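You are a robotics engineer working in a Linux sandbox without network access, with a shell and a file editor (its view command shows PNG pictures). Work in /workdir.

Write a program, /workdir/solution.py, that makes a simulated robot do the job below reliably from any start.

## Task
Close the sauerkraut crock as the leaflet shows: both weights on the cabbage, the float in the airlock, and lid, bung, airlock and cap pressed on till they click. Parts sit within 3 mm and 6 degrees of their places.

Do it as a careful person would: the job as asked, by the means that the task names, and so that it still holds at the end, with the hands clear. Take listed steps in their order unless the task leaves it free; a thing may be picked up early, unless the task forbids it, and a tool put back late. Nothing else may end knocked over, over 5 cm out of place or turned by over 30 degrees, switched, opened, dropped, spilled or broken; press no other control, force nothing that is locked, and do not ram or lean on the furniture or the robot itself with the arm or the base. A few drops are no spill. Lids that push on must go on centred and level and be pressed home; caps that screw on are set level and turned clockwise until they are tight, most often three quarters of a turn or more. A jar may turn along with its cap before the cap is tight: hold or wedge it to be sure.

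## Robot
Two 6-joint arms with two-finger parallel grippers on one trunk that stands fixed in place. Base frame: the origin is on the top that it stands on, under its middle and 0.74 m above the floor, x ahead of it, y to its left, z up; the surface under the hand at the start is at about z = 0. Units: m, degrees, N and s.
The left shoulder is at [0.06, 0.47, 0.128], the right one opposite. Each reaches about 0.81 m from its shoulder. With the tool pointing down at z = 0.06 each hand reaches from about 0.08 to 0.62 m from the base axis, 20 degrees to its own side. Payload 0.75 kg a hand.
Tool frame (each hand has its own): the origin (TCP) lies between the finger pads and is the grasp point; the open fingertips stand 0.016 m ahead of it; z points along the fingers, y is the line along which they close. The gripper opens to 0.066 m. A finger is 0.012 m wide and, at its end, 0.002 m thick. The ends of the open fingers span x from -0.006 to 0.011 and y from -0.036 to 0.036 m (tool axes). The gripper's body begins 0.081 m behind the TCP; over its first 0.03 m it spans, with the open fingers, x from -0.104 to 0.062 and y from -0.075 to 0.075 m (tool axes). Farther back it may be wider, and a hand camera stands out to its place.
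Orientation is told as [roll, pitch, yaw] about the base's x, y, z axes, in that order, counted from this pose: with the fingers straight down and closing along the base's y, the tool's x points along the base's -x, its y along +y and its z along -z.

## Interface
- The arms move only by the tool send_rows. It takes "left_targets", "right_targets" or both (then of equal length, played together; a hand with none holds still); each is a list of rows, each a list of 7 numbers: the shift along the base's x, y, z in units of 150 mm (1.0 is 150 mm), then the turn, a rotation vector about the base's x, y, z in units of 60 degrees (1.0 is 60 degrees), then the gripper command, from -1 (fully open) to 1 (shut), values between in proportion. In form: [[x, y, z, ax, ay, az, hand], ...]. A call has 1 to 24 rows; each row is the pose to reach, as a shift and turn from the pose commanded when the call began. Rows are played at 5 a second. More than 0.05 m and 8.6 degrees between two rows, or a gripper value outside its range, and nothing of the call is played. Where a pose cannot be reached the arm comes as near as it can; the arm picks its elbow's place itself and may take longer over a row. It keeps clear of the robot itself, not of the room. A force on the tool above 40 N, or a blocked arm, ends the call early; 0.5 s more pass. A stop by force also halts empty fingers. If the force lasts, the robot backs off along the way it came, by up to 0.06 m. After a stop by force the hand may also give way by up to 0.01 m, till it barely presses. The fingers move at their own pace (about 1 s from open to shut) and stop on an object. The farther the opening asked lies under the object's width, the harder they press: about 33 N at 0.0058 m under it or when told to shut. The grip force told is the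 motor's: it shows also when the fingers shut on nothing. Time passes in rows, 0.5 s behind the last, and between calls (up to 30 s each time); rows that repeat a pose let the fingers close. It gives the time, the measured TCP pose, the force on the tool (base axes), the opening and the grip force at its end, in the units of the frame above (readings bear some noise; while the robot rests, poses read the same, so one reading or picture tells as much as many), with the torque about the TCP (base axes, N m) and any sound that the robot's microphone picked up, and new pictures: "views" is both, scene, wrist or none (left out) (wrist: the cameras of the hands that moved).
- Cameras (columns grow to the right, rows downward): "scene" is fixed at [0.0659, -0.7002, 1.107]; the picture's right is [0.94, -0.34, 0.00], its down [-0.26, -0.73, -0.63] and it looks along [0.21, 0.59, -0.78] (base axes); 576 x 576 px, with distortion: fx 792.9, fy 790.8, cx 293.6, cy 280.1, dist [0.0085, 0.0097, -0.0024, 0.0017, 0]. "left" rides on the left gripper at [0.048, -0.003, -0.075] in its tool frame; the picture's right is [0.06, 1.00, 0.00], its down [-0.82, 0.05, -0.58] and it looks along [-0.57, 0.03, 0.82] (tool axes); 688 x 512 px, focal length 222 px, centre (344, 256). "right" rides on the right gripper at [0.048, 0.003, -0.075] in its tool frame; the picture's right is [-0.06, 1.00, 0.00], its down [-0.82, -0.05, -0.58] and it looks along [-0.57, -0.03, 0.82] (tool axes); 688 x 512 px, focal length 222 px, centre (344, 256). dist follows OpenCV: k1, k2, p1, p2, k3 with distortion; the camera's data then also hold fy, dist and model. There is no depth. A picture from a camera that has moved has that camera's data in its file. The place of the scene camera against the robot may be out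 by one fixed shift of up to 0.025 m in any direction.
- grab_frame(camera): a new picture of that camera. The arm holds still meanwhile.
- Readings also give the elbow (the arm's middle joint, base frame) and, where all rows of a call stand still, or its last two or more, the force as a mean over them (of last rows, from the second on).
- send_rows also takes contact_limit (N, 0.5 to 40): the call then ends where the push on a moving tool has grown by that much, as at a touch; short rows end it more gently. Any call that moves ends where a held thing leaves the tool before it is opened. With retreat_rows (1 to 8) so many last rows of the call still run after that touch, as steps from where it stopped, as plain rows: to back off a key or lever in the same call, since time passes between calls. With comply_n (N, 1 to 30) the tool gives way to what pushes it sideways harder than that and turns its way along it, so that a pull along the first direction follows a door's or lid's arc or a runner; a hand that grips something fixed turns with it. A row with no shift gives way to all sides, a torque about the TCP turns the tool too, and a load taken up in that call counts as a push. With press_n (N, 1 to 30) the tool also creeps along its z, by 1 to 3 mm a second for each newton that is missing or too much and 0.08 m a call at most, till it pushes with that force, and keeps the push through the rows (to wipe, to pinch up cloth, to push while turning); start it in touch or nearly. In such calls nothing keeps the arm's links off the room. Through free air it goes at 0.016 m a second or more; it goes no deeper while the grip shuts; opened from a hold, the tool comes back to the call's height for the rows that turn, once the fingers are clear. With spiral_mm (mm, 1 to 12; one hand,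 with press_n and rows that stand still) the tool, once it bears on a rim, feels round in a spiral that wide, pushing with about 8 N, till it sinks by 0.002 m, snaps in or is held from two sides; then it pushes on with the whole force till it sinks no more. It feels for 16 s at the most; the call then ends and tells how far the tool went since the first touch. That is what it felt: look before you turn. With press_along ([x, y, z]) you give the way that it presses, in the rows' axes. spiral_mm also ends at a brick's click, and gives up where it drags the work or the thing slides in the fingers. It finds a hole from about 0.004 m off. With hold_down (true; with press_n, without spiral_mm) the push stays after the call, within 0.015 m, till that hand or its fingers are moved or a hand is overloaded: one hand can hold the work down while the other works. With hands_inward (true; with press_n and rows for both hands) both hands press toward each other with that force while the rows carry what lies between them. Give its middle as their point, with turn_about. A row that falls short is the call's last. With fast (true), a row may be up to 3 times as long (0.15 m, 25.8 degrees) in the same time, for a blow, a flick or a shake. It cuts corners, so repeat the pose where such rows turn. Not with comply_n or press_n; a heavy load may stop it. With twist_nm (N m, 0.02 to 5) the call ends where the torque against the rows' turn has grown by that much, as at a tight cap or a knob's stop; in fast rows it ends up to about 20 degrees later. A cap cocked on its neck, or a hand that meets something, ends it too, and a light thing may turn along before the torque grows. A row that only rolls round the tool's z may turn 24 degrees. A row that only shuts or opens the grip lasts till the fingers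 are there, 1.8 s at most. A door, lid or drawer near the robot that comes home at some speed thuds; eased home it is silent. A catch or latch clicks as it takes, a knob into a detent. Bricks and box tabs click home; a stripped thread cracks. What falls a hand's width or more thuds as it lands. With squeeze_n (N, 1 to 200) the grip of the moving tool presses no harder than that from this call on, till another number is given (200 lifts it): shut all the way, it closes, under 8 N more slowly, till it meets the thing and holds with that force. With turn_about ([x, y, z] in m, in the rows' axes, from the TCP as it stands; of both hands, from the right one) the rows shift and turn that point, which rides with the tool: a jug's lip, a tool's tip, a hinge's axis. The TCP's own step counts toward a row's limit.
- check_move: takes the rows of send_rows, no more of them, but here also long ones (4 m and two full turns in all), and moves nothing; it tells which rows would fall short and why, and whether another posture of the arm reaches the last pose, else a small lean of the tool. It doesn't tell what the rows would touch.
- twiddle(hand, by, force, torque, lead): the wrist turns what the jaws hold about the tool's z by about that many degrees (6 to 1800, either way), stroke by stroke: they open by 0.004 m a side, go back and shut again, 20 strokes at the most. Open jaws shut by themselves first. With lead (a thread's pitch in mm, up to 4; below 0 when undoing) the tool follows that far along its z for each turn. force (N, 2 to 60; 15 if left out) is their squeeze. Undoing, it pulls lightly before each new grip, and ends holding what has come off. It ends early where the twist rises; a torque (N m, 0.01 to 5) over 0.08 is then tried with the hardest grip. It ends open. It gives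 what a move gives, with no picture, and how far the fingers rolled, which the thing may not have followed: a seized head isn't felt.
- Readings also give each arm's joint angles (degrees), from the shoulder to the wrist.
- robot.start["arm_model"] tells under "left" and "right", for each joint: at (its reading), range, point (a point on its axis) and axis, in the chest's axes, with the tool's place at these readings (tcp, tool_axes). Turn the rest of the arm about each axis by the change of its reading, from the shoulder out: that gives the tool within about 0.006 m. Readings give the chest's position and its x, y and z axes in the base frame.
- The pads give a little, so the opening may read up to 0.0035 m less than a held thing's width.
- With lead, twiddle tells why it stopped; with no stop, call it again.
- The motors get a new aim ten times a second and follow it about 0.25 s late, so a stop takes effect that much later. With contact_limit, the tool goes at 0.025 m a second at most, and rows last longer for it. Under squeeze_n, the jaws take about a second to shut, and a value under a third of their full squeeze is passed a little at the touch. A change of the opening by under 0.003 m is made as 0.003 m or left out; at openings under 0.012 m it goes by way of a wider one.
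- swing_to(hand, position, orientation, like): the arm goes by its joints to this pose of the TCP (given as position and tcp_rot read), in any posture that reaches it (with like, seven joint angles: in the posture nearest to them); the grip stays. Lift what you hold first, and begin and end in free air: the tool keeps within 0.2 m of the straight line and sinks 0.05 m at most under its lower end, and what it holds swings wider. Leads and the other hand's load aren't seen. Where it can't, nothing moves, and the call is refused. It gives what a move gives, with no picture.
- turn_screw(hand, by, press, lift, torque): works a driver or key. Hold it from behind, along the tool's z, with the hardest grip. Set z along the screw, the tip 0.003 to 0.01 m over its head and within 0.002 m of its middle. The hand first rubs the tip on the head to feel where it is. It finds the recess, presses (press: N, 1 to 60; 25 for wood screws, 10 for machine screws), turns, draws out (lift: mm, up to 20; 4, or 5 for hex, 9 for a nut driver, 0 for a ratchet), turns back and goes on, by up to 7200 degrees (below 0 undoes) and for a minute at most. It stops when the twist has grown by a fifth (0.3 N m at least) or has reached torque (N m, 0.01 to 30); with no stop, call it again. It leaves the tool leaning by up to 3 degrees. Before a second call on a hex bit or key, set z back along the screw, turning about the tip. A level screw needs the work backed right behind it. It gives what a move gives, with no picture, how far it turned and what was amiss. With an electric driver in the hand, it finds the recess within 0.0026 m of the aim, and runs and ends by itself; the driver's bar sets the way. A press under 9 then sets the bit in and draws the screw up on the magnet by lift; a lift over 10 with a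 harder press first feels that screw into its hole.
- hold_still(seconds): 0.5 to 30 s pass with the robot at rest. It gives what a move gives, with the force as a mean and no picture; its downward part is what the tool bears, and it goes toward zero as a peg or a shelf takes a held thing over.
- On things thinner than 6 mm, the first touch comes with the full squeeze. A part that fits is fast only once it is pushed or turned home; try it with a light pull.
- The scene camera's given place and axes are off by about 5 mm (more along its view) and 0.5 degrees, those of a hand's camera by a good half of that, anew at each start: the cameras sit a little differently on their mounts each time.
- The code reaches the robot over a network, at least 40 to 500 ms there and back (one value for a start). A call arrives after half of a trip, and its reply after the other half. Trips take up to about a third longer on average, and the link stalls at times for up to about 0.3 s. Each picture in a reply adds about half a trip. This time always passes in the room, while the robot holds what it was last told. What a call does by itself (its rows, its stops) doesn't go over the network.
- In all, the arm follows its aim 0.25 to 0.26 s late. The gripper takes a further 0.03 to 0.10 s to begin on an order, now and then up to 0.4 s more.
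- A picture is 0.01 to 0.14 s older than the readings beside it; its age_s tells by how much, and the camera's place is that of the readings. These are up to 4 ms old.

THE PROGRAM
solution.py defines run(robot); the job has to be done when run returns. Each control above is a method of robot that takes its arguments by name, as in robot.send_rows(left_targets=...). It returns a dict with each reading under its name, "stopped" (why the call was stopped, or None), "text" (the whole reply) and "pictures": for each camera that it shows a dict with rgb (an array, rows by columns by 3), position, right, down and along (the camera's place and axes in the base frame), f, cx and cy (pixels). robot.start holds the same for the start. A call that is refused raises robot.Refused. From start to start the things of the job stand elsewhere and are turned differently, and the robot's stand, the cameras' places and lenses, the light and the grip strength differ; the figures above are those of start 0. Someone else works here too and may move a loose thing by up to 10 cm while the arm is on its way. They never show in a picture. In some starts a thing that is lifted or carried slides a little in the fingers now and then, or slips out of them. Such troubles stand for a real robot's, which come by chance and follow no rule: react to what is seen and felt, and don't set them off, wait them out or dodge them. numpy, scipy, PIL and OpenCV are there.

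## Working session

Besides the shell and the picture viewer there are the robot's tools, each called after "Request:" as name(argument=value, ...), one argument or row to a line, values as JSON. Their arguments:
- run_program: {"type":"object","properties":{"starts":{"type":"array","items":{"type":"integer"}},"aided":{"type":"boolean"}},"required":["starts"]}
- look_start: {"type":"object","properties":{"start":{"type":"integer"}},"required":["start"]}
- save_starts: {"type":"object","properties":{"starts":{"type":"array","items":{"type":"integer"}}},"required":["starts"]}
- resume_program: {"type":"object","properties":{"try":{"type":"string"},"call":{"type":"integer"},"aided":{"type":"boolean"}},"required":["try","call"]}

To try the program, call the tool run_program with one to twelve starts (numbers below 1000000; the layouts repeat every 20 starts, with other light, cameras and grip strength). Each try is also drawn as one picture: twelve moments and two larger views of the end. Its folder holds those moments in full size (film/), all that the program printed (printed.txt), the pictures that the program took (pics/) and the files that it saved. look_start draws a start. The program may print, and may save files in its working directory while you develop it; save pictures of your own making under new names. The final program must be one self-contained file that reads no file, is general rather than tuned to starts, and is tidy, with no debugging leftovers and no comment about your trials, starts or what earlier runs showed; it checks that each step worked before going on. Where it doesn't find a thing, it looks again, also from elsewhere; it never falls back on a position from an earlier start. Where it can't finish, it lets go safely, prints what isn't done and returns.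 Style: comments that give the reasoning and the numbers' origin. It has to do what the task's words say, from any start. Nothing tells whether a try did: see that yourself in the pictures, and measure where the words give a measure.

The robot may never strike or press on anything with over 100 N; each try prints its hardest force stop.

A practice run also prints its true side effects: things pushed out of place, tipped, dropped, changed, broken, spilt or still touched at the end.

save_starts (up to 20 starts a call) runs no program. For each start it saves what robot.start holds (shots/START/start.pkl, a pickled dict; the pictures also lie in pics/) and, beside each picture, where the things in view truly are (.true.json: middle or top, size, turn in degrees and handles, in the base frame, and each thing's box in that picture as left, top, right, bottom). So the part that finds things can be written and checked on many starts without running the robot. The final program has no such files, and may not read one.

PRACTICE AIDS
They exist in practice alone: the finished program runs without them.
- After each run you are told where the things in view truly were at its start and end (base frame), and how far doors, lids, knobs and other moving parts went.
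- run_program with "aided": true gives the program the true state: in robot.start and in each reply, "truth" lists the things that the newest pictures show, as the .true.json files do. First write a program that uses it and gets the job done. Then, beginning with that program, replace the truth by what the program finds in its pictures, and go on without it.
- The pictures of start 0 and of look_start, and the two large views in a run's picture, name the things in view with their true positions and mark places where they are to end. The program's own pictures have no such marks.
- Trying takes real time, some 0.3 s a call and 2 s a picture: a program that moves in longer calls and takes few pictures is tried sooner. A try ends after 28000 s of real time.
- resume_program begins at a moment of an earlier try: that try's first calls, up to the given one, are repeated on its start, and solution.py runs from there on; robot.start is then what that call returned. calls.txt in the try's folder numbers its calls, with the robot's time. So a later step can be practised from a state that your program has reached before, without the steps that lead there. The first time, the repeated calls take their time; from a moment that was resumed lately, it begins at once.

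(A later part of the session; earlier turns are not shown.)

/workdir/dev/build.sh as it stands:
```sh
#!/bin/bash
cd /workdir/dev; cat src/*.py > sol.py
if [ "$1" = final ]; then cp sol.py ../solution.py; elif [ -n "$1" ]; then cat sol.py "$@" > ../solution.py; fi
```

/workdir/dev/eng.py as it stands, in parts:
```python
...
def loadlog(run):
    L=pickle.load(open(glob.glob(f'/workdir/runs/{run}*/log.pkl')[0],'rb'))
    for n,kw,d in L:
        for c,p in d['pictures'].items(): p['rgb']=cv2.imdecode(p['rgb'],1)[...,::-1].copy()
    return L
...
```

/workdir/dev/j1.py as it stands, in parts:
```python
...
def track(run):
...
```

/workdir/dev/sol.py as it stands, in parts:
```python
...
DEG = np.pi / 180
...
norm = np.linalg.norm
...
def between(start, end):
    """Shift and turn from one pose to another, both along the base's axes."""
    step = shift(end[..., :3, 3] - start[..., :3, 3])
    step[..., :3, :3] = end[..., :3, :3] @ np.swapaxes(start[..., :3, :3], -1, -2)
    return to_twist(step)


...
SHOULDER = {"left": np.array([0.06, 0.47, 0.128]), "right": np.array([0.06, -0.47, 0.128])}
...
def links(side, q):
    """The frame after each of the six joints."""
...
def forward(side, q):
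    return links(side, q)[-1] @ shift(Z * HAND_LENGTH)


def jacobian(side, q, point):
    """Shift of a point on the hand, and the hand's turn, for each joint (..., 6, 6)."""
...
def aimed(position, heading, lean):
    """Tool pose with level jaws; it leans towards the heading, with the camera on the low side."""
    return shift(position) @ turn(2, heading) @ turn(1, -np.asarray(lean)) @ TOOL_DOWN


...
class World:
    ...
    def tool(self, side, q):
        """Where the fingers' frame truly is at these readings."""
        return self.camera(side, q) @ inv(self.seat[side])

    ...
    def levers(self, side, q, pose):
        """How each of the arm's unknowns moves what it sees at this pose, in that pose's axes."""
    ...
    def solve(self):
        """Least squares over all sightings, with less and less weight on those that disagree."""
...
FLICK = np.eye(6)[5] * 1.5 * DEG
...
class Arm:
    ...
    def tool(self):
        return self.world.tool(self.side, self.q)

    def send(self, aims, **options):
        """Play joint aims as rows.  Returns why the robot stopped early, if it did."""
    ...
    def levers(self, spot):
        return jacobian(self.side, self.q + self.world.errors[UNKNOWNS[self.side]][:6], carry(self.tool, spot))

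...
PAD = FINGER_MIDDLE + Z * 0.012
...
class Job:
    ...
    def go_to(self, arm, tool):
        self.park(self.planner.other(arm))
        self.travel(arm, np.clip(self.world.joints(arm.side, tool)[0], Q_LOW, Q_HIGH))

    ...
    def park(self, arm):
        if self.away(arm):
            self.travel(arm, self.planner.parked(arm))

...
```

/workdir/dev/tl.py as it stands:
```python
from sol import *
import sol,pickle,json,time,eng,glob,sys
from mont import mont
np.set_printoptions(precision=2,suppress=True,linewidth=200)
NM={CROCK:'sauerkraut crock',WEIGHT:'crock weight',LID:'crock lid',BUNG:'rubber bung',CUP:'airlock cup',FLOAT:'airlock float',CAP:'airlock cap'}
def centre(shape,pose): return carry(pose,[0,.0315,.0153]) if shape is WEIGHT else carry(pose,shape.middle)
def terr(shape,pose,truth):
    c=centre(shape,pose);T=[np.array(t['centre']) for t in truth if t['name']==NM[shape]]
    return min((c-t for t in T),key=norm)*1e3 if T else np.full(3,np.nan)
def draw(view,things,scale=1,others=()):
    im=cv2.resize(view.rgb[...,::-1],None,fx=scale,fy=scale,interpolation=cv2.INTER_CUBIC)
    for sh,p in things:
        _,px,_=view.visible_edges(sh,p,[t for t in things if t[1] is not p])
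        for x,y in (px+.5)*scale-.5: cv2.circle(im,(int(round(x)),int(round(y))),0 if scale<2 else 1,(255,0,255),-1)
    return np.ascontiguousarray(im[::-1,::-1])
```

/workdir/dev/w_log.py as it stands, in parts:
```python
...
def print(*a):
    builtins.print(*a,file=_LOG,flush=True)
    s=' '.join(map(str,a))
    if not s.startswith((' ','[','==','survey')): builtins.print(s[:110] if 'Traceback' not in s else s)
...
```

```bash
cd /workdir/dev; cat > j2.py <<'E'
from j1 import *
o=track(sys.argv[1]);a,b=map(int,sys.argv[2:4]);L=eng.loadlog(sys.argv[1])
for i,s,n,aim,q,F,t in o:
    if a<=i<=b:
        d=between(forward(s,q),forward(s,aim))
        print(i,s[0],f'{n:2d}','q',np.round(q/DEG).astype(int),np.round(L[i][2][s+'_joint angles']).astype(int),'lag',(aim-q)/DEG,'cart',d[:3]*1e3,d[3:]/DEG)
E
python3 j2.py 016_start4 226 262; python3 j2.py 016_start4 276 304
```

```text
226 r  5 q [  3 -17  95   2 101 -68] [  4 -17   0  95   2 101 -68] lag [  0.91  -0.82   2.34  -1.63  -2.09   0.36] cart [ -0.77  -1.40  -8.40] [ -1.54  -0.66   0.19]
227 l 19 q [ -4 -18  95   1 103  69] [  4 -18   0  96  -1 103 -69] lag [ -0.78  -0.96   1.76   1.15  -2.02  -0.40] cart [  0.12   0.47  -4.65] [  1.03  -1.31  -0.18]
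228 r 24 q [22  5 93 -7 83 78] [22  6  0 93 -7 83 78] lag [ -0.61   0.29   0.78   1.31  -2.03  -0.29] cart [  3.24   1.83  -6.54] [  1.58  -0.36  -0.29]
229 r 11 q [ 24  13 104  -8  66  95] [ 24  13   0 104  -8  66  95] lag [ -0.75   0.76   1.13   1.35  -2.46  -0.89] cart [  0.73  -0.11 -11.10] [  1.43   0.14  -0.19]
231 r  5 q [ 24  15 106  -9  60  97] [ 24  15   0 106  -9  60  97] lag [ -1.26   0.83   1.08   1.67  -2.57  -1.75] cart [  1.35  -2.78 -11.12] [  1.65   0.23  -0.10]
233 r  3 q [ 23  16 107  -9  58  98] [ 24  16   0 106  -9  58  98] lag [ -1.18   0.79   1.05   1.65  -2.52  -2.20] cart [  1.06  -2.42 -10.64] [  1.59   0.23   0.40]
234 r  3 q [ 23  17 107  -9  56  97] [ 23  16   0 107  -9  56  97] lag [ -1.07   0.98   0.89   1.64  -2.39  -2.08] cart [  0.82  -1.85 -11.15] [  1.50   0.35   0.33]
235 r  3 q [ 23  17 107  -9  56  97] [ 23  17   0 107  -8  56  97] lag [ -1.06   0.75   1.03   1.65  -2.88  -1.91] cart [  1.78  -1.22 -10.15] [  1.77  -0.19   0.21]
236 r  3 q [ 23  17 108  -8  56  97] [ 23  17   0 108  -8  56  97] lag [ -1.04   0.75   0.78   1.56  -2.64  -1.72] cart [  2.62  -1.11  -8.99] [  1.69  -0.26   0.06]
237 r  3 q [ 23  17 108  -9  55  98] [ 23  17   0 108  -8  55  97] lag [ -1.05   0.70   0.80   1.70  -2.56  -2.48] cart [  2.16  -1.04  -8.78] [  1.72  -0.10   0.70]
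238 r  5 q [ 23  17 108  -9  55  97] [ 23  17   0 108  -9  55  97] lag [ -1.04   0.69   0.71   1.83  -2.38  -1.86] cart [  1.96  -0.64  -8.38] [  1.82  -0.05   0.00]
240 r  8 q [ 23  14 104  -8  64  96] [ 23  14   0 104  -8  64  96] lag [ -1.01  -0.69   0.43   1.59  -2.36  -1.92] cart [  5.89   0.72   2.24] [  2.33  -1.61   0.44]
242 r 24 q [ 44   8 103  86  43  56] [ 44   8   0 103  86  43  56] lag [ -0.29  -0.51   2.25   6.03   1.23  -6.84] cart [ -3.69  -2.47   2.83] [  3.13  -1.07   0.55]
243 r 14 q [ 57   7 109 144  19  30] [ 57   8   0 109 144  19  30] lag [  0.13  -0.26   2.35   7.03   5.15  -7.41] cart [ -4.64  -2.60   3.50] [  3.29  -1.75   0.44]
245 r  3 q [ 57   8 109 141  19  32] [ 57   8   0 109 141  19  32] lag [  0.05  -0.34   2.20   7.06   4.82  -7.26] cart [ -4.28  -2.55   4.36] [  3.31  -1.49   0.46]
246 r  3 q [ 57   7 110 142  20  30] [ 57   8   0 110 142  20  30] lag [  0.07   0.52   2.09   6.66   4.78  -7.23] cart [ -3.08  -1.10  -3.01] [  2.53  -1.42   0.44]
247 r  3 q [ 57   8 111 146  22  26] [ 57   8   0 111 146  22  26] lag [  0.05   1.11   1.81   4.66   4.81  -5.33] cart [ -3.07   0.32  -7.15] [  2.05  -1.14   0.70]
249 r  3 q [ 57   8 112 147  24  24] [ 57   8   0 112 147  24  24] lag [ -0.02   1.20   1.58   4.50   4.86  -4.88] cart [ -1.68   0.29  -5.88] [  2.32  -1.01   0.44]
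250 r  3 q [ 57   9 112 150  25  21] [ 57   9   0 112 150  25  21] lag [ -0.02   1.25   1.52   3.14   4.90  -3.75] cart [ -2.72   0.50  -6.36] [  2.13  -1.06   0.75]
251 r  3 q [ 57   9 113 150  26  21] [ 57   9   0 113 150  26  20] lag [ -0.01   1.48   1.65   3.58   5.38  -4.25] cart [ -2.55   0.41  -7.68] [  2.30  -1.17   0.69]
252 r  3 q [ 57  10 113 151  27  20] [ 57  10   0 113 151  27  20] lag [  0.06   1.67   1.56   3.98   4.94  -4.85] cart [ -1.41   0.27  -9.73] [  1.83  -1.33   0.29]
253 r  3 q [ 57  10 113 151  27  20] [ 57  10   0 113 151  27  20] lag [  0.09   1.65   1.53   3.99   4.89  -4.86] cart [ -1.51   0.37  -9.43] [  1.83  -1.35   0.29]
254 r  8 q [ 57   7 110 142  21  29] [ 57   7   0 110 142  21  29] lag [  0.12  -0.29   1.27   7.12   4.77  -7.14] cart [ -2.50  -0.69  11.70] [  4.18  -1.90   0.21]
256 r 24 q [ 58   2 100  78  17  54] [ 58   2   0 100  78  17  54] lag [ -0.39  -0.80   1.63  15.21   1.26 -15.94] cart [ -3.16  -1.93   9.30] [  3.36  -1.73   1.18]
257 r 24 q [63  3 97  5 22  3] [62  3  0 97  5 22  3] lag [  0.14   0.10  -0.08   0.27  -0.08  -1.11] cart [ -1.19   1.29   0.04] [ -0.22  -0.66   0.66]
258 r 24 q [ 68   3  98 -68  20 -53] [ 68   3   0  98 -68  20 -52] lag [  0.92  -0.20   2.34 -12.71   0.93  12.61] cart [ -2.66  -1.82  -3.77] [  1.16  -1.83  -0.90]
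259 r 24 q [  69    6  108 -129   23  -48] [  69    6    0  108 -129   23  -48] lag [  0.14   0.82   2.46  -9.44   4.08   9.63] cart [ -2.22  -1.11  -7.92] [  2.05  -1.53   0.33]
260 r  6 q [  69    7  110 -134   24  -43] [  69    7    0  110 -134   24  -43] lag [  0.07   1.02   2.13  -8.18   3.98   8.36] cart [ -1.92  -0.39  -8.20] [  1.91  -1.34   0.45]
262 r  3 q [  69    7  110 -137   25  -42] [  69    7    0  110 -137   25  -42] lag [  0.00   0.98   1.92  -6.21   4.36   6.31] cart [  0.62  -1.89  -6.74] [  1.82  -1.57  -0.29]
277 r 24 q [ 65   6  95 -80  28 -54] [ 66   6   0  95 -80  28 -54] lag [  0.06   0.27   1.48  -8.70   0.97   9.59] cart [  3.21  -1.99  -0.61] [  2.20  -1.59  -1.26]
278 r 24 q [ 55  16  78 -12  54   5] [ 55  16   0  78 -12  54   5] lag [ -0.33   0.43  -0.40   0.10  -0.12   0.56] cart [  3.47   0.10  -1.18] [  0.37   0.22  -0.78]
279 r 24 q [43 26 65 61 75 71] [43 26  0 65 61 75 71] lag [ -0.56  -0.42   2.29   2.95  -0.74  -3.53] cart [  0.43  -1.37  -1.09] [  2.50   0.30   0.26]
280 r 23 q [40 30 74 86 78 76] [40 30  0 74 86 78 76] lag [ -0.26   0.26   2.11   2.71   0.22  -3.66] cart [  0.76  -1.68  -5.27] [  2.31   0.39  -0.40]
282 r  3 q [40 30 74 85 78 76] [40 30  0 74 85 78 76] lag [ -0.25   0.10   1.97   2.51   0.38  -3.72] cart [ -0.11  -2.09  -3.57] [  2.39   0.01  -0.14]
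283 r  3 q [40 30 75 85 78 75] [40 30  0 75 85 78 75] lag [ -0.25   0.43   2.01   2.66   0.28  -3.92] cart [  0.62  -1.45  -6.39] [  2.34   0.19  -0.28]
284 r  3 q [40 31 76 85 77 73] [40 31  0 76 85 77 73] lag [ -0.24   0.55   1.77   2.78   0.79  -3.97] cart [ -0.40  -1.74  -5.22] [  2.61   0.24   0.12]
285 r  3 q [40 31 77 86 77 72] [40 31  0 77 86 77 72] lag [ -0.26   0.70   1.57   2.84   0.90  -3.95] cart [  0.09  -1.57  -5.15] [  2.70   0.27   0.12]
287 r  3 q [40 32 78 86 77 70] [40 32  0 78 86 77 70] lag [ -0.26   0.74   1.49   2.69   1.02  -3.72] cart [ -0.20  -1.74  -5.36] [  2.54   0.37   0.19]
288 r  3 q [40 32 78 86 77 69] [40 32  0 78 86 78 69] lag [ -0.23   0.77   1.58   2.67   0.72  -4.09] cart [  0.31  -1.34  -6.48] [  2.57   0.07  -0.06]
289 r  3 q [40 32 78 86 77 68] [40 32  0 78 86 77 68] lag [ -0.19   0.87   1.61   2.77   0.72  -3.93] cart [  0.08  -1.08  -7.18] [  2.48   0.35  -0.11]
290 r  3 q [40 33 79 87 77 68] [40 33  0 79 87 77 68] lag [ -0.21   1.03   1.30   2.63   0.96  -4.12] cart [  0.16  -1.06  -7.09] [  2.62   0.05   0.11]
291 r  3 q [40 33 80 87 77 66] [40 33  0 80 87 77 66] lag [ -0.19   0.98   1.20   2.38   0.94  -3.55] cart [ -0.09  -1.11  -6.87] [  2.26   0.27   0.11]
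292 r  3 q [40 33 80 87 77 66] [40 33  0 80 87 77 66] lag [ -0.18   1.12   1.31   2.32   0.92  -3.75] cart [ -0.20  -1.20  -8.96] [  2.15   0.23   0.13]
293 r  3 q [40 33 80 88 77 65] [40 33  0 80 88 77 65] lag [ -0.19   1.12   1.44   1.95   0.70  -3.58] cart [ -0.11  -1.50 -11.10] [  1.67   0.21   0.03]
294 r  3 q [40 33 80 88 77 65] [40 33  0 80 88 77 65] lag [ -0.20   1.29   1.33   1.31   0.61  -3.40] cart [ -0.12  -1.76 -14.16] [  1.06   0.00   0.18]
295 r  5 q [40 33 80 88 77 65] [40 33  0 80 88 77 65] lag [ -0.19   1.29   1.29   1.24   0.59  -3.16] cart [ -0.12  -1.66 -14.16] [  0.92   0.13   0.17]
296 r  3 q [40 33 80 88 77 65] [40 33  0 80 88 77 65] lag [ -0.31   2.12   1.71  -0.62   0.50  -3.17] cart [ -1.19  -4.34 -29.76] [ -1.19  -0.02   0.83]
297 r  3 q [40 33 80 87 77 65] [40 33  0 80 87 77 65] lag [ -0.33   2.83   1.92  -2.06   0.48  -2.95] cart [ -2.60  -6.31 -41.71] [ -2.89   0.06   1.45]
298 r  5 q [40 33 80 88 77 65] [40 33  0 80 88 77 65] lag [ -0.19   1.55   1.18   1.63   0.77  -3.05] cart [  0.14  -1.20 -14.45] [  1.09   0.62   0.17]
299 r  5 q [40 34 81 87 77 65] [40 34  0 81 87 77 65] lag [ -0.18   1.24   0.77   2.29   1.01  -3.01] cart [  0.54  -0.40  -7.05] [  2.07   0.57   0.12]
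300 r  8 q [40 31 76 86 77 72] [40 31  0 76 86 77 72] lag [ -0.19  -1.23   1.53   2.69   0.60  -3.62] cart [ -2.44  -3.21  12.00] [  3.64  -1.11  -0.05]
301 r  5 q [40 31 76 86 77 72] [40 31  0 76 86 77 72] lag [ -0.20  -1.07   1.50   2.47   0.53  -3.50] cart [ -2.04  -3.11   9.90] [  3.32  -1.06  -0.07]
303 l  5 q [ -4 -18  96   1 103  69] [  4 -18   0  96  -1 103 -69] lag [ -1.02  -0.72   1.51   1.09  -2.13  -0.55] cart [  1.72  -0.93  -4.45] [  0.96  -1.43  -0.29]
304 r 24 q [ 14  -3  87  22 100 -33] [ 14  -3   0  87  22 100 -33] lag [  0.14  -0.86   1.99  -1.03  -1.34  -1.33] cart [ -2.32  -2.89  -6.55] [ -0.74  -0.79   0.78]
```

```bash
cd /workdir/dev; cat > j3.py <<'E'
from j1 import *
rows=[]
for run in ['016_start0','016_start1','016_start2','016_start4']:
    o=track(run);prev={};L=eng.loadlog(run)
    for i,s,n,aim,q,F,t in o:
        if s in prev and n==3:
            pi,pa,pq,pt,pn=prev[s];J=jacobian(s,q,forward(s,q)[:3,3])
            r=np.array(L[i][1][s+'_targets']);flick=abs(r[0]-r[1]).max()>0 and abs(r[0,:3]-r[1,:3]).max()<1e-3
            if flick and abs(q[3])<25*DEG and abs(J[2]@(aim-pa))>.002:
                rows.append((run[-1],i,s[0],pn,i-pi,t-pt,(aim-pa)/DEG,(q-pq)/DEG,J[2]@(aim-pa)*1e3,J[2]@(q-pq)*1e3,q/DEG))
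        prev[s]=i,aim,q,t,n
print(len(rows))
R=np.array([r[7]-r[6] for r in rows])
print(np.corrcoef(R[:,[1,2,4]].T),R.std(0))
for r in rows:
    res=r[7]-r[6]
    if abs(res[4])>.45: print(r[:5],f'dt {r[5]:.1f}','daim',r[6][[1,2,4]],'res',res[[1,2,4]],f'{r[8]:.1f} {r[9]:.1f}',np.round(r[10][[1,2,4]]).astype(int))
E
python3 j3.py
```

```text
320
[[  1.00  -0.48   0.20]
 [ -0.48   1.00  -0.74]
 [  0.20  -0.74   1.00]] [  0.05   0.20   0.31   0.21   0.26   0.35]
('0', 39, 'l', 3, 1) dt 1.2 daim [  1.08   0.78  -2.16] res [ -0.17  -0.28   0.46] -9.1 -7.0 [  1 125  52]
('0', 62, 'l', 3, 1) dt 1.3 daim [  0.12   0.96  -1.24] res [ -0.19  -0.29   0.51] -6.0 -2.9 [26 71 83]
('0', 235, 'l', 3, 1) dt 1.2 daim [  0.85   0.21  -1.03] res [ -0.43   1.07  -0.57] -9.1 -10.5 [43 62 77]
('0', 284, 'l', 3, 1) dt 1.2 daim [  2.33   0.27  -2.87] res [ -0.73   0.45   0.45] -9.5 -8.6 [-17 147  65]
('0', 296, 'l', 3, 1) dt 1.4 daim [ -0.02   1.78  -1.57] res [  0.03   0.94  -0.46] -8.8 -14.1 [19 55 96]
('0', 302, 'l', 3, 1) dt 1.3 daim [  0.12   0.99  -1.01] res [ -0.64   1.13  -0.60] -6.1 -7.1 [15 66 87]
('1', 51, 'l', 3, 1) dt 1.4 daim [ -0.18   2.02  -1.68] res [  0.18   0.32  -0.46] -9.1 -12.3 [28 59 87]
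('1', 90, 'l', 3, 1) dt 1.4 daim [ -0.04   1.21  -1.19] res [ -0.24   0.74  -0.66] -6.0 -7.7 [30 60 81]
('1', 122, 'r', 3, 1) dt 1.4 daim [ -0.09   1.86  -1.88] res [  0.14  -0.54   0.49] -8.9 -7.3 [21 69 80]
('1', 126, 'r', 3, 2) dt 1.9 daim [  0.02   1.11  -1.17] res [ -0.26   0.72  -0.63] -6.0 -7.5 [21 73 76]
('1', 260, 'l', 3, 1) dt 1.4 daim [  0.69   0.50  -0.83] res [ -0.17   0.36  -0.66] -8.7 -8.2 [32 85 33]
('1', 273, 'l', 3, 1) dt 1.4 daim [  0.93   0.51  -1.41] res [ -0.11   0.25  -0.46] -7.9 -7.7 [ 12 116  20]
('2', 48, 'l', 3, 1) dt 1.2 daim [ -0.01   1.72  -1.63] res [ -0.20   0.54  -0.47] -9.0 -10.1 [15 77 79]
('2', 111, 'r', 3, 1) dt 1.2 daim [ -0.05   1.24  -1.16] res [ -0.33   0.64  -0.58] -6.1 -6.5 [32 60 86]
('2', 139, 'r', 3, 2) dt 1.5 daim [ -0.07   1.27  -1.24] res [ -0.02   0.14  -0.47] -6.0 -6.3 [24 68 77]
('2', 140, 'r', 3, 1) dt 1.2 daim [ -0.07   1.26  -1.12] res [  0.14  -0.72   0.71] -6.0 -3.5 [24 69 77]
('2', 218, 'r', 3, 1) dt 1.2 daim [  0.90   0.35  -1.20] res [ -0.43  -0.14   0.65] -5.7 -2.8 [  4 133  65]
('2', 379, 'r', 3, 1) dt 1.2 daim [ -0.08   1.27  -1.17] res [ -0.05  -0.35   0.48] -6.1 -4.1 [13 74 69]
('4', 50, 'l', 3, 1) dt 1.3 daim [ -0.11   1.30  -1.04] res [ -0.34   0.64  -0.46] -5.9 -6.2 [28 60 84]
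('4', 73, 'l', 3, 1) dt 1.3 daim [  0.89   0.62  -1.72] res [  0.14  -0.41   0.52] -9.2 -8.1 [ 19 103  68]
('4', 83, 'l', 5, 1) dt 1.3 daim [ -0.17   2.00  -1.80] res [ -0.39   0.80  -0.67] -9.0 -9.8 [26 63 82]
('4', 84, 'l', 3, 1) dt 1.3 daim [ -0.05   1.13  -1.22] res [  0.01  -0.46   0.50] -5.4 -3.1 [26 64 81]
('4', 120, 'r', 3, 1) dt 1.2 daim [ -0.22   1.94  -1.78] res [  0.17  -1.16   0.85] -8.2 -3.4 [30 57 73]
('4', 121, 'r', 3, 1) dt 1.3 daim [ -0.11   1.10  -0.91] res [  0.05   0.85  -0.88] -4.9 -9.8 [30 59 72]
('4', 161, 'r', 3, 1) dt 1.2 daim [ -0.30   2.23  -1.88] res [  0.32  -1.16   0.79] -9.1 -5.7 [28 57 73]
('4', 162, 'r', 3, 1) dt 1.3 daim [ -0.16   1.33  -1.02] res [  0.22   0.54  -0.61] -5.8 -10.7 [28 59 72]
('4', 204, 'l', 4, 2) dt 2.1 daim [ -0.23   2.09  -2.00] res [  0.36  -1.36   0.50] -8.9 -4.2 [21 64 78]
('4', 235, 'r', 3, 1) dt 1.3 daim [  0.39   0.21  -0.63] res [  0.23  -0.14   0.49] -3.7 -4.6 [ 17 107  56]
('4', 345, 'l', 3, 1) dt 1.3 daim [ -0.99   3.41  -2.06] res [  0.79   0.04  -0.50] -9.8 -16.6 [22 52 86]
('4', 353, 'l', 3, 1) dt 1.2 daim [ -0.20   1.44  -1.28] res [  0.18  -0.55   0.60] -6.0 -4.8 [15 68 73]
('4', 379, 'l', 3, 1) dt 1.2 daim [ -0.37   2.27  -1.92] res [ -0.34   0.47  -0.57] -9.1 -8.3 [12 70 69]
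```

```bash
cd /workdir/dev; cat > w_e5.py <<'E'

def run(robot):
    np.set_printoptions(precision=2,suppress=True,linewidth=200,formatter={'float':lambda x:f'{x:5.2f}'})
    job=Job(robot)
    for arm in job.arms: job.park(arm)
    arm=job.arms[0]
    F=FLICK
    recipes={'1flick':lambda a:[a+F,a,a],'none':lambda a:[a,a,a],'3flick':lambda a:[a+F,a-F,a+F,a,a],'big':lambda a:[a+4*F,a,a],'big3':lambda a:[a+3*F,a-3*F,a+F,a],'long':lambda a:[a+F]+[a]*8}
    for name,rec in recipes.items():
        out=[]
        for rep in range(2):
            job.go_to(arm,aimed([0.34,0.0+0.01*rep,0.31],-1.0,(12+8*rep)*DEG))
            for k in range(7):
                q0=arm.q;z0=arm.tool[2,3]
                ch=np.linalg.solve(arm.levers(PAD),-(0 if k==0 else 0.007)*np.eye(6)[2]);arm.send(rec(arm.aim+ch))
                res=(arm.q-q0-ch)/DEG;out.append([res[1],res[2],res[4],(arm.tool[2,3]-z0)*1e3])
        out=np.array(out);print(name,np.round(arm.q/DEG));print('  el',out[:,1]);print('  wr',out[:,2]);print('  dz',out[:,3])
E
./build.sh w_e5.py
```

```text
(no output)
```

Request:
run_program(
  starts=[4],
  aided=true,
)

```text
start 4: the program ran to its end; ended at 163 s after 98 calls; force stops 0; side effects: none; picture: runs/017_start4/film.png
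truly, at the start (base frame, m): sauerkraut crock middle [0.33, 0.027, 0.068], turned 93.0 degrees; crock weight middle [0.255, 0.352, 0.016], turned -55.0 degrees; crock weight middle [0.343, 0.228, 0.016], turned -10.0 degrees; airlock float middle [0.476, 0.177, 0.018], turned 129.0 degrees; crock lid middle [0.236, -0.205, 0.018], turned -124.0 degrees; rubber bung middle [0.174, -0.002, 0.013], turned 107.0 degrees; airlock cup middle [0.434, -0.35, 0.019], turned -71.0 degrees; airlock cap middle [0.481, 0.024, 0.008], turned 81.0 degrees; leaflet middle [0.635, 0.276, 0.133], turned -91.0 degrees; mason jar middle [0.65, -0.34, 0.063], turned -99.0 degrees
truly, at the end (base frame, m): sauerkraut crock middle [0.33, 0.027, 0.068], turned 93.0 degrees; crock weight middle [0.255, 0.352, 0.016], turned -55.0 degrees; crock weight middle [0.343, 0.228, 0.016], turned -10.0 degrees; airlock float middle [0.476, 0.177, 0.018], turned 129.0 degrees; crock lid middle [0.236, -0.205, 0.018], turned -124.0 degrees; rubber bung middle [0.174, -0.002, 0.013], turned 107.0 degrees; airlock cup middle [0.434, -0.35, 0.019], turned -71.0 degrees; airlock cap middle [0.481, 0.024, 0.008], turned 81.0 degrees; canning jar middle [0.65, -0.57, 0.083], turned -77.0 degrees; mason jar middle [0.662, -0.45, 0.063], turned -88.0 degrees; mason jar middle [0.65, -0.34, 0.063], turned -99.0 degrees; leaflet middle [0.635, 0.276, 0.133], turned -91.0 degrees
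1flick [-59.00 26.00 50.00  0.00 85.00 -1.00]
  el [-0.08 -0.32 -0.20  0.59 -0.55  0.54 -0.33  0.42  0.14  0.04  0.44  0.29 -0.51 -0.21]
  wr [-0.22 -0.04  0.18 -0.44  0.44 -0.59  0.34 -0.55 -0.16  0.23 -0.36 -0.24  0.48 -0.07]
  dz [-0.30 -16.10 -7.20 -6.00 -8.00 -7.50 -6.20 -0.20 -15.80 -7.90 -5.80 -8.20 -6.60 -6.40]
none [-59.00 25.00 51.00  1.00 85.00 -2.00]
  el [ 0.20 -0.72 -0.22  0.04 -0.09  0.45  0.24  0.17 -0.92  0.22  0.17  0.34  0.03 -0.29]
  wr [-0.18  0.43  0.06  0.02 -0.09 -0.15 -0.19 -0.18  0.12 -0.02 -0.06 -0.17  0.09  0.12]
  dz [ 0.10 -15.40 -7.40 -6.80 -7.20 -7.70 -6.90  0.10 -16.10 -7.50 -7.00 -7.40 -6.20 -7.00]
3flick [-59.00 26.00 51.00  1.00 84.00 -1.00]
  el [ 0.63 -0.09  1.12 -0.53 -0.39 -0.20  0.48  0.16  0.01  0.34 -0.65 -0.28  0.14  0.39]
  wr [-0.77  0.14 -0.51  0.52  0.14  0.18 -0.48 -0.06  0.20 -0.58  0.53  0.18  0.05 -0.36]
  dz [-1.40 -13.70 -7.50 -7.30 -6.30 -6.20 -8.60 -0.80 -15.00 -7.00 -6.80 -6.50 -6.20 -8.80]
big [-59.00 25.00 51.00  0.00 85.00 -1.00]
  el [-2.20  0.71 -0.13  0.25  0.27  0.43 -0.71 -1.44  0.28  0.20  0.87 -0.34  0.07  0.85]
  wr [ 1.53 -0.64 -0.10 -0.12 -0.01 -0.25  0.39  0.80 -0.43 -0.28 -0.40  0.22  0.07 -0.50]
  dz [ 0.20 -16.50 -6.60 -6.30 -8.10 -5.90 -7.00  2.30 -16.60 -6.90 -7.50 -6.40 -7.20 -7.50]
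big3 [-59.00 26.00 50.00  1.00 85.00 -1.00]
  el [ 0.87 -0.96  0.24  0.85 -0.27 -0.49  0.55 -0.49 -0.65  0.09 -0.11  0.07 -0.16  0.09]
  wr [-0.67  0.97 -0.07 -0.81  0.47 -0.05  0.13 -0.26  0.67 -0.40  0.22 -0.13  0.14  0.13]
  dz [-7.00 -7.10 -6.90 -9.20 -6.80 -6.30 -7.80  0.70 -16.30 -6.40 -7.50 -6.00 -7.40 -7.50]
long [-59.00 26.00 50.00  1.00 85.00 -2.00]
  el [-1.47  1.48  0.27 -0.63  0.48 -0.25  0.56 -0.41 -0.79  0.78  0.31 -0.03  0.35 -0.27]
  wr [ 0.92 -0.88 -0.41  0.53 -0.42  0.33 -0.51  0.27  0.27 -0.07 -0.40  0.04  0.10 -0.05]
  dz [-0.60 -15.80 -6.90 -7.50 -6.30 -7.90 -5.90  0.70 -15.40 -6.00 -9.40 -6.90 -7.00 -7.40]
```

```bash
cd /workdir/dev; cat > w_e6.py <<'E'

def run(robot):
    np.set_printoptions(precision=2,suppress=True,linewidth=200,formatter={'float':lambda x:f'{x:5.2f}'})
    job=Job(robot)
    for arm in job.arms: job.park(arm)
    for arm in job.arms:
      o=np.sign(SHOULDER[arm.side][1])
      for x,y in ((.2,.3),(.3,.18),(.34,.02)):
        job.go_to(arm,aimed([x,o*y,0.31],-o*1.0,12*DEG));lost=[]
        for j in range(3):
            res=[]
            for sg in (1,-1,1):
                q0=arm.q;ch=np.eye(6)[j]*sg*2.5*DEG
                arm.send([arm.aim+ch/2,arm.aim+ch,arm.aim+ch]);res.append(2.5-sg*(arm.q-q0)[j]/DEG)
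            lost.append(res[1:])
        w=links(arm.side,arm.q)[3][:3,3]-SHOULDER[arm.side]
        print(arm.side,np.round(arm.q[:3]/DEG),f'reach {norm(w[:2]):.2f}',*np.array(lost))
E
./build.sh w_e6.py
```

```text
(no output)
```

Request:
run_program(
  starts=[4,1,2,7],
  aided=true,
)

```text
start 4: the program ran to its end; ended at 96 s after 63 calls; force stops 0; side effects: none; picture: runs/018_start4/film.png
truly, at the start (base frame, m): sauerkraut crock middle [0.33, 0.027, 0.068], turned 93.0 degrees; crock weight middle [0.255, 0.352, 0.016], turned -55.0 degrees; crock weight middle [0.343, 0.228, 0.016], turned -10.0 degrees; airlock float middle [0.476, 0.177, 0.018], turned 129.0 degrees; crock lid middle [0.236, -0.205, 0.018], turned -124.0 degrees; rubber bung middle [0.174, -0.002, 0.013], turned 107.0 degrees; airlock cup middle [0.434, -0.35, 0.019], turned -71.0 degrees; airlock cap middle [0.481, 0.024, 0.008], turned 81.0 degrees; leaflet middle [0.635, 0.276, 0.133], turned -91.0 degrees; mason jar middle [0.65, -0.34, 0.063], turned -99.0 degrees
truly, at the end (base frame, m): sauerkraut crock middle [0.33, 0.027, 0.068], turned 93.0 degrees; crock weight middle [0.255, 0.352, 0.016], turned -55.0 degrees; crock weight middle [0.343, 0.228, 0.016], turned -10.0 degrees; airlock float middle [0.476, 0.177, 0.018], turned 129.0 degrees; crock lid middle [0.236, -0.205, 0.018], turned -124.0 degrees; rubber bung middle [0.174, -0.002, 0.013], turned 107.0 degrees; airlock cup middle [0.434, -0.35, 0.019], turned -71.0 degrees; airlock cap middle [0.481, 0.024, 0.008], turned 81.0 degrees; leaflet middle [0.635, 0.276, 0.133], turned -91.0 degrees
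left [-47.00 -30.00 107.00] reach 0.19 [ 1.04  0.74] [ 0.64  0.57] [ 0.76  0.75]
left [-48.00  0.00 80.00] reach 0.36 [ 0.41  0.36] [ 1.06  0.95] [ 0.89  0.88]
left [-56.00 34.00 34.00] reach 0.50 [ 0.51  0.56] [ 1.32  1.40] [-1.24 -1.13]
right [52.00 -30.00 106.00] reach 0.19 [ 0.28  0.40] [ 0.49  0.58] [ 0.97  1.02]
right [52.00 -0.00 80.00] reach 0.35 [ 0.44  0.25] [ 1.09  1.38] [ 1.08  1.20]
right [61.00 35.00 33.00] reach 0.50 [ 0.41  0.35] [ 1.04  1.57] [ 0.49  0.19]

start 1: the program ran to its end; ended at 104 s after 63 calls; force stops 0; side effects: none; picture: runs/018_start1/film.png
truly, at the start (base frame, m): sauerkraut crock middle [0.27, -0.017, 0.068], turned -96.0 degrees; crock weight middle [0.158, 0.263, 0.016], turned -49.0 degrees; crock weight middle [0.381, 0.202, 0.016], turned -50.0 degrees; airlock float middle [0.467, 0.056, 0.018], turned 6.0 degrees; crock lid middle [0.255, -0.289, 0.018], turned 30.0 degrees; rubber bung middle [0.213, 0.371, 0.013], turned -44.0 degrees; airlock cup middle [0.452, -0.017, 0.019], turned -152.0 degrees; airlock cap middle [0.56, 0.063, 0.008], turned 166.0 degrees
truly, at the end (base frame, m): sauerkraut crock middle [0.27, -0.017, 0.068], turned -96.0 degrees; crock weight middle [0.158, 0.263, 0.016], turned -49.0 degrees; crock weight middle [0.381, 0.202, 0.016], turned -50.0 degrees; airlock float middle [0.467, 0.056, 0.018], turned 6.0 degrees; crock lid middle [0.255, -0.289, 0.018], turned 30.0 degrees; rubber bung middle [0.213, 0.371, 0.013], turned -44.0 degrees; airlock cup middle [0.452, -0.017, 0.019], turned -152.0 degrees; airlock cap middle [0.56, 0.063, 0.008], turned 166.0 degrees; leaflet middle [0.667, 0.36, 0.133], turned -88.0 degrees
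left [-47.00 -30.00 107.00] reach 0.19 [ 0.72  0.70] [ 0.52  0.35] [ 1.05  0.76]
left [-48.00  0.00 80.00] reach 0.36 [ 0.61  0.55] [ 1.15  0.95] [ 1.06  0.91]
left [-56.00 35.00 33.00] reach 0.50 [ 0.26  0.19] [ 1.89  1.22] [ 0.60 -0.50]
right [52.00 -30.00 107.00] reach 0.19 [ 0.57  0.84] [ 0.65  0.76] [ 0.74  0.55]
right [52.00 -1.00 81.00] reach 0.35 [ 0.36  0.69] [ 1.25  1.13] [ 0.99  0.56]
right [61.00 34.00 33.00] reach 0.49 [ 0.16  0.28] [ 0.90  1.90] [-0.24  1.63]

start 2: the program ran to its end; ended at 92 s after 63 calls; force stops 0; side effects: none; picture: runs/018_start2/film.png
truly, at the start (base frame, m): sauerkraut crock middle [0.193, 0.019, 0.068], turned 139.0 degrees; crock weight middle [0.434, 0.137, 0.016], turned 179.0 degrees; crock weight middle [0.394, -0.021, 0.016], turned 180.0 degrees; airlock float middle [0.315, 0.347, 0.018], turned -90.0 degrees; crock lid middle [0.31, -0.225, 0.018], turned -150.0 degrees; rubber bung middle [0.388, 0.278, 0.013], turned -162.0 degrees; airlock cup middle [0.569, -0.031, 0.019], turned 68.0 degrees; airlock cap middle [0.527, -0.308, 0.008], turned 157.0 degrees; leaflet middle [0.633, 0.245, 0.133], turned -88.0 degrees
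truly, at the end (base frame, m): sauerkraut crock middle [0.193, 0.019, 0.068], turned 139.0 degrees; crock weight middle [0.434, 0.137, 0.016], turned 179.0 degrees; crock weight middle [0.394, -0.021, 0.016], turned 180.0 degrees; airlock float middle [0.315, 0.347, 0.018], turned -90.0 degrees; crock lid middle [0.31, -0.225, 0.018], turned -150.0 degrees; rubber bung middle [0.388, 0.278, 0.013], turned -162.0 degrees; airlock cup middle [0.569, -0.031, 0.019], turned 68.0 degrees; airlock cap middle [0.527, -0.308, 0.008], turned 157.0 degrees; leaflet middle [0.633, 0.245, 0.133], turned -88.0 degrees
left [-47.00 -30.00 107.00] reach 0.19 [ 1.01  0.79] [ 0.70  0.63] [ 0.85  0.76]
left [-48.00 -0.00 81.00] reach 0.35 [ 0.64  0.40] [ 1.04  1.10] [ 0.65  0.87]
left [-56.00 34.00 33.00] reach 0.50 [ 0.03  0.30] [ 1.97  1.52] [ 0.92  1.24]
right [52.00 -30.00 106.00] reach 0.19 [ 0.57  0.56] [ 0.45  0.38] [ 0.90  1.03]
right [52.00 -0.00 81.00] reach 0.36 [ 0.34  0.48] [ 1.25  1.44] [ 1.07  0.64]
right [61.00 35.00 34.00] reach 0.50 [ 0.27  0.40] [ 1.46  2.32] [-0.03 -0.20]

start 7: the program crashed; ended at 11 s after 3 calls; force stops 0; side effects: none; picture: runs/018_start7/film.png
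truly, at the start (base frame, m): sauerkraut crock middle [0.25, -0.009, 0.068], turned 88.0 degrees; crock weight middle [0.091, 0.176, 0.016], turned 110.0 degrees; crock weight middle [0.247, 0.158, 0.016], turned -89.0 degrees; airlock float middle [0.313, 0.348, 0.018], turned 78.0 degrees; crock lid middle [0.127, -0.258, 0.018], turned 152.0 degrees; rubber bung middle [0.404, 0.103, 0.013], turned -37.0 degrees; airlock cup middle [0.49, -0.147, 0.019], turned 9.0 degrees; airlock cap middle [0.3, -0.357, 0.008], turned 121.0 degrees; leaflet middle [0.565, 0.197, 0.133], turned -86.0 degrees; mason jar middle [0.6, -0.39, 0.063], turned -99.0 degrees
truly, at the end (base frame, m): sauerkraut crock middle [0.25, -0.009, 0.068], turned 88.0 degrees; crock weight middle [0.091, 0.176, 0.016], turned 110.0 degrees; crock weight middle [0.247, 0.158, 0.016], turned -89.0 degrees; airlock float middle [0.313, 0.348, 0.018], turned 78.0 degrees; crock lid middle [0.127, -0.258, 0.018], turned 152.0 degrees; rubber bung middle [0.404, 0.103, 0.013], turned -37.0 degrees; airlock cup middle [0.49, -0.147, 0.019], turned 9.0 degrees; airlock cap middle [0.3, -0.357, 0.008], turned 121.0 degrees; mason jar middle [0.6, -0.39, 0.063], turned -99.0 degrees; mason jar middle [0.612, -0.5, 0.063], turned -88.0 degrees; canning jar middle [0.6, -0.62, 0.083], turned -77.0 degrees; leaflet middle [0.565, 0.197, 0.133], turned -86.0 degrees
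Traceback (most recent call last):
  File "solution.py", line 1629, in run
    job.go_to(arm,aimed([x,o*y,0.31],-o*1.0,12*DEG));lost=[]
    ~~~~~~~~~^^^^^^^^^^^^^^^^^^^^^^^^^^^^^^^^^^^^^^^
  File "solution.py", line 1409, in go_to
    self.travel(arm, np.clip(self.world.joints(arm.side, tool)[0], Q_LOW, Q_HIGH))
    ~~~~~~~~~~~^^^^^^^^^^^^^^^^^^^^^^^^^^^^^^^^^^^^^^^^^^^^^^^^^^^^^^^^^^^^^^^^^^^
  File "solution.py", line 1404, in travel
    arm.follow(self.planner.route(arm, q), pace=0.8 if arm.load else 1.0, rest=2)
    ~~~~~~~~~~^^^^^^^^^^^^^^^^^^^^^^^^^^^^^^^^^^^^^^^^^^^^^^^^^^^^^^^^^^^^^^^^^^^
  File "solution.py", line 980, in follow
    raise Setback(f"the {self.side} arm was stopped: {stopped}")
<run_path>.Setback: the left arm was stopped: stopped in row 8 (left hand): the arm was blocked (upper arm on something outside); the commanded pose is now the measured one
```

View /workdir/runs/018_start7/film.png

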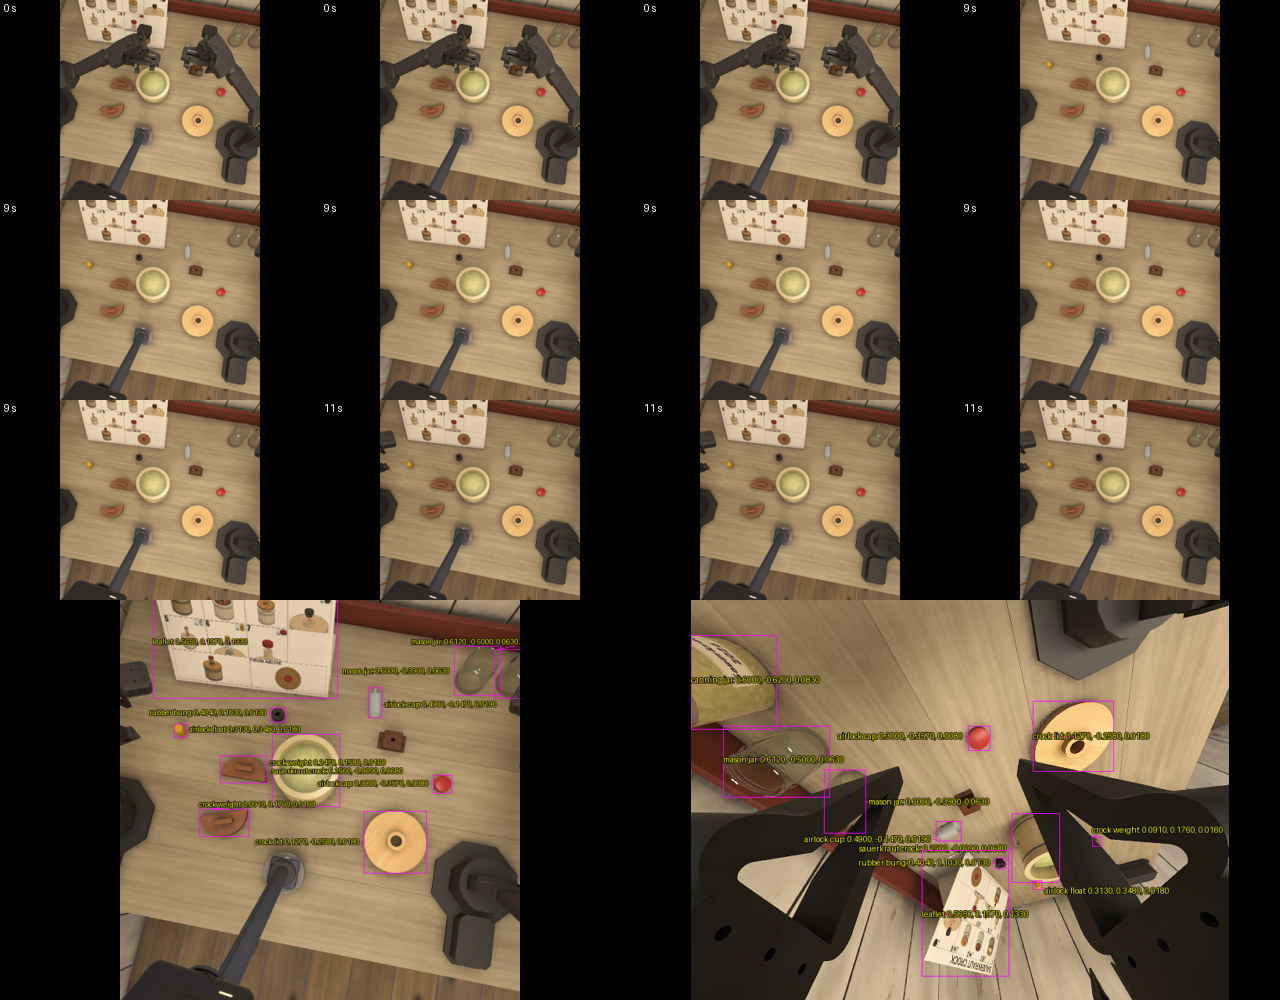

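```bash
cd /workdir; cat runs/018_start7/calls.txt | cut -c1-400; cat runs/018_start7/printed.txt | head; ls shots/7/pics; python3 - <<'E'
import pickle
d=pickle.load(open('/workdir/shots/7/start.pkl','rb'));print(d['text'][:1500])
E
```

```text
1 4.5 s send_rows
2 8.7 s send_rows
3 11.0 s send_rows
Traceback (most recent call last):
  File "solution.py", line 1629, in run
    job.go_to(arm,aimed([x,o*y,0.31],-o*1.0,12*DEG));lost=[]
    ~~~~~~~~~^^^^^^^^^^^^^^^^^^^^^^^^^^^^^^^^^^^^^^^
  File "solution.py", line 1409, in go_to
    self.travel(arm, np.clip(self.world.joints(arm.side, tool)[0], Q_LOW, Q_HIGH))
000_left.json
000_left.png
000_left.true.json
000_right.json
000_right.png
000_right.true.json
000_scene.json
000_scene.png
000_scene.true.json
time_s: 0.0
left_position: [0.286, 0.0412, 0.2585]
left_tcp_rot: [1.1, 0.6, -0.4]
left_force: [0.0, -0.1, -0.3]
left_torque: [-0.01, -0.02, 0.0]
left_finger_gap: 0.066
left_grasp_force: 0.1
left_joint angles: [62.2, 31.7, 0.0, 37.5, 0.0, 112.0, 61.8]
left_elbow: [0.1569, 0.2861, 0.3522]
right_position: [0.3037, -0.1816, 0.2905]
right_tcp_rot: [-0.8, 0.7, 0.2]
right_force: [-0.8, 0.3, -0.1]
right_torque: [0.02, -0.02, 0.01]
right_finger_gap: 0.066
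right_grasp_force: 0.0
right_joint angles: [49.8, 5.8, 0.0, 70.8, 0.1, 104.5, 49.6]
right_elbow: [0.1181, -0.4019, 0.42]
chest position: [0.0001, 0.0001, 0.1282]
chest axes: [[1.0, -0.0002, 0.0], [0.0002, 1.0, 0.0], [0.0, 0.0, 1.0]]
```

```bash
cd /workdir/runs; for d in 014* 015* 016*; do f=$d/printed.txt; echo "#### $d"; awk '/== take/{name=$3} /^     press/{if(!inp){inp=1;line=name": "} match($0,/\[[^]]*\]mm/); split(substr($0,RSTART+1,RLENGTH-4),a," "); match($0,/F\[[^]]*\]/); split(substr($0,RSTART+2,RLENGTH-3),b," "); line=line" "a[3]"/"int(b[3]); next} /snap/{ if(inp) line=line" SNAP"; else print name" snap outside press"; next} /passed its limit/{if(inp) line=line" STOP";next} /send_rows/{next} {if(inp){print line; inp=0}}' $f; done
```

```text
#### 014_start4
lid:  -1./5 -1.3/7 -1.3/9 -1.5/15 -2.2/17 SNAP -3.5/22 -3.3/0
bung:  -4.5/2 -9.6/10 -9.8/15 SNAP -10.7/13 -10.6/-5
airlock:  -0.5/14 -0.7/15 -0.8/20 SNAP -1.9/26 -1.7/9
#### 015_start4
lid:  -0.8/2 -0.9/5 -1./6 -1.1/16 -1.6/18 SNAP -2.6/20 -2.4/-2
bung:  -0.1/1 -0.2/7 -0.4/10 -0.5/18 SNAP -1./22 -0.7/-6
airlock:  -0.2/10 -0.6/13 -0.8/16 SNAP -1.5/24 -1.4/5
#### 016_start0
lid:  -0.8/4 -1./7 -1.2/7 -1.4/16 SNAP -2.9/16 -2.8/-4
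bung:  -0.1/12 -0.2/18 -0.3/22 -0.3/26 SNAP -1.3/28 -1.2/11
airlock:  -4.7/4 -12.9/8 -13.3/15 -13.8/19 -14.3/21 -14.9/25 -16.1/31 -20./32 SNAP -35.4/34 -35./0
#### 016_start1
lid:  -0.1/6 -0.3/8 -0.3/14 -0.6/17 SNAP -1.5/18 -1.5/0
bung:  -0.1/5 -0.1/11 -0.3/16 -0.4/16 -0.5/18 SNAP -1.6/28 -1.4/7
airlock:  0./12 -0.1/15 -0.3/18 SNAP -1.3/26 -1.3/9
#### 016_start2
lid:  -0.1/5 -0.2/9 -0.2/7 -0.4/14 -0.5/18 SNAP -1.6/19 -1.6/-2
bung:  -0.1/14 -0.2/18 -0.3/23 -0.5/27 SNAP -1.4/29 -1.2/11
airlock:  -0.5/9 -7.8/6 -11.1/11 -11.7/17 -12./21 -12.3/24 -12.7/29 -13.2/31 STOP -13.6/0
airlock:  -0.1/6 -0.2/8 -0.3/16 -0.4/22 -0.5/26 SNAP -1.2/26 -1./1
cap:  -0.3/0 -0.7/3 -1.2/14 -1.2/17 -1.2/20 -1.3/26 -1.6/31 SNAP -2.6/33 -2.4/-1
#### 016_start4
lid:  -0.5/4 -0.6/6 -0.7/11 -0.8/16 -2.2/17 SNAP -3.3/24 -3.1/2
bung:  -0.1/5 -0.2/9 -0.1/7 -0.2/11 -0.3/17 -0.4/20 -0.5/27 -0.6/31 -0.6/35 STOP -0.1/1
bung:  -0.1/8 -0.3/15 SNAP -1./13 -1.1/7
airlock:  -0.5/13 SNAP -1.7/17 -1.5/6
cap:  -0.1/7 -0.4/11 -0.8/15 SNAP -1.6/18 -1.6/0
```

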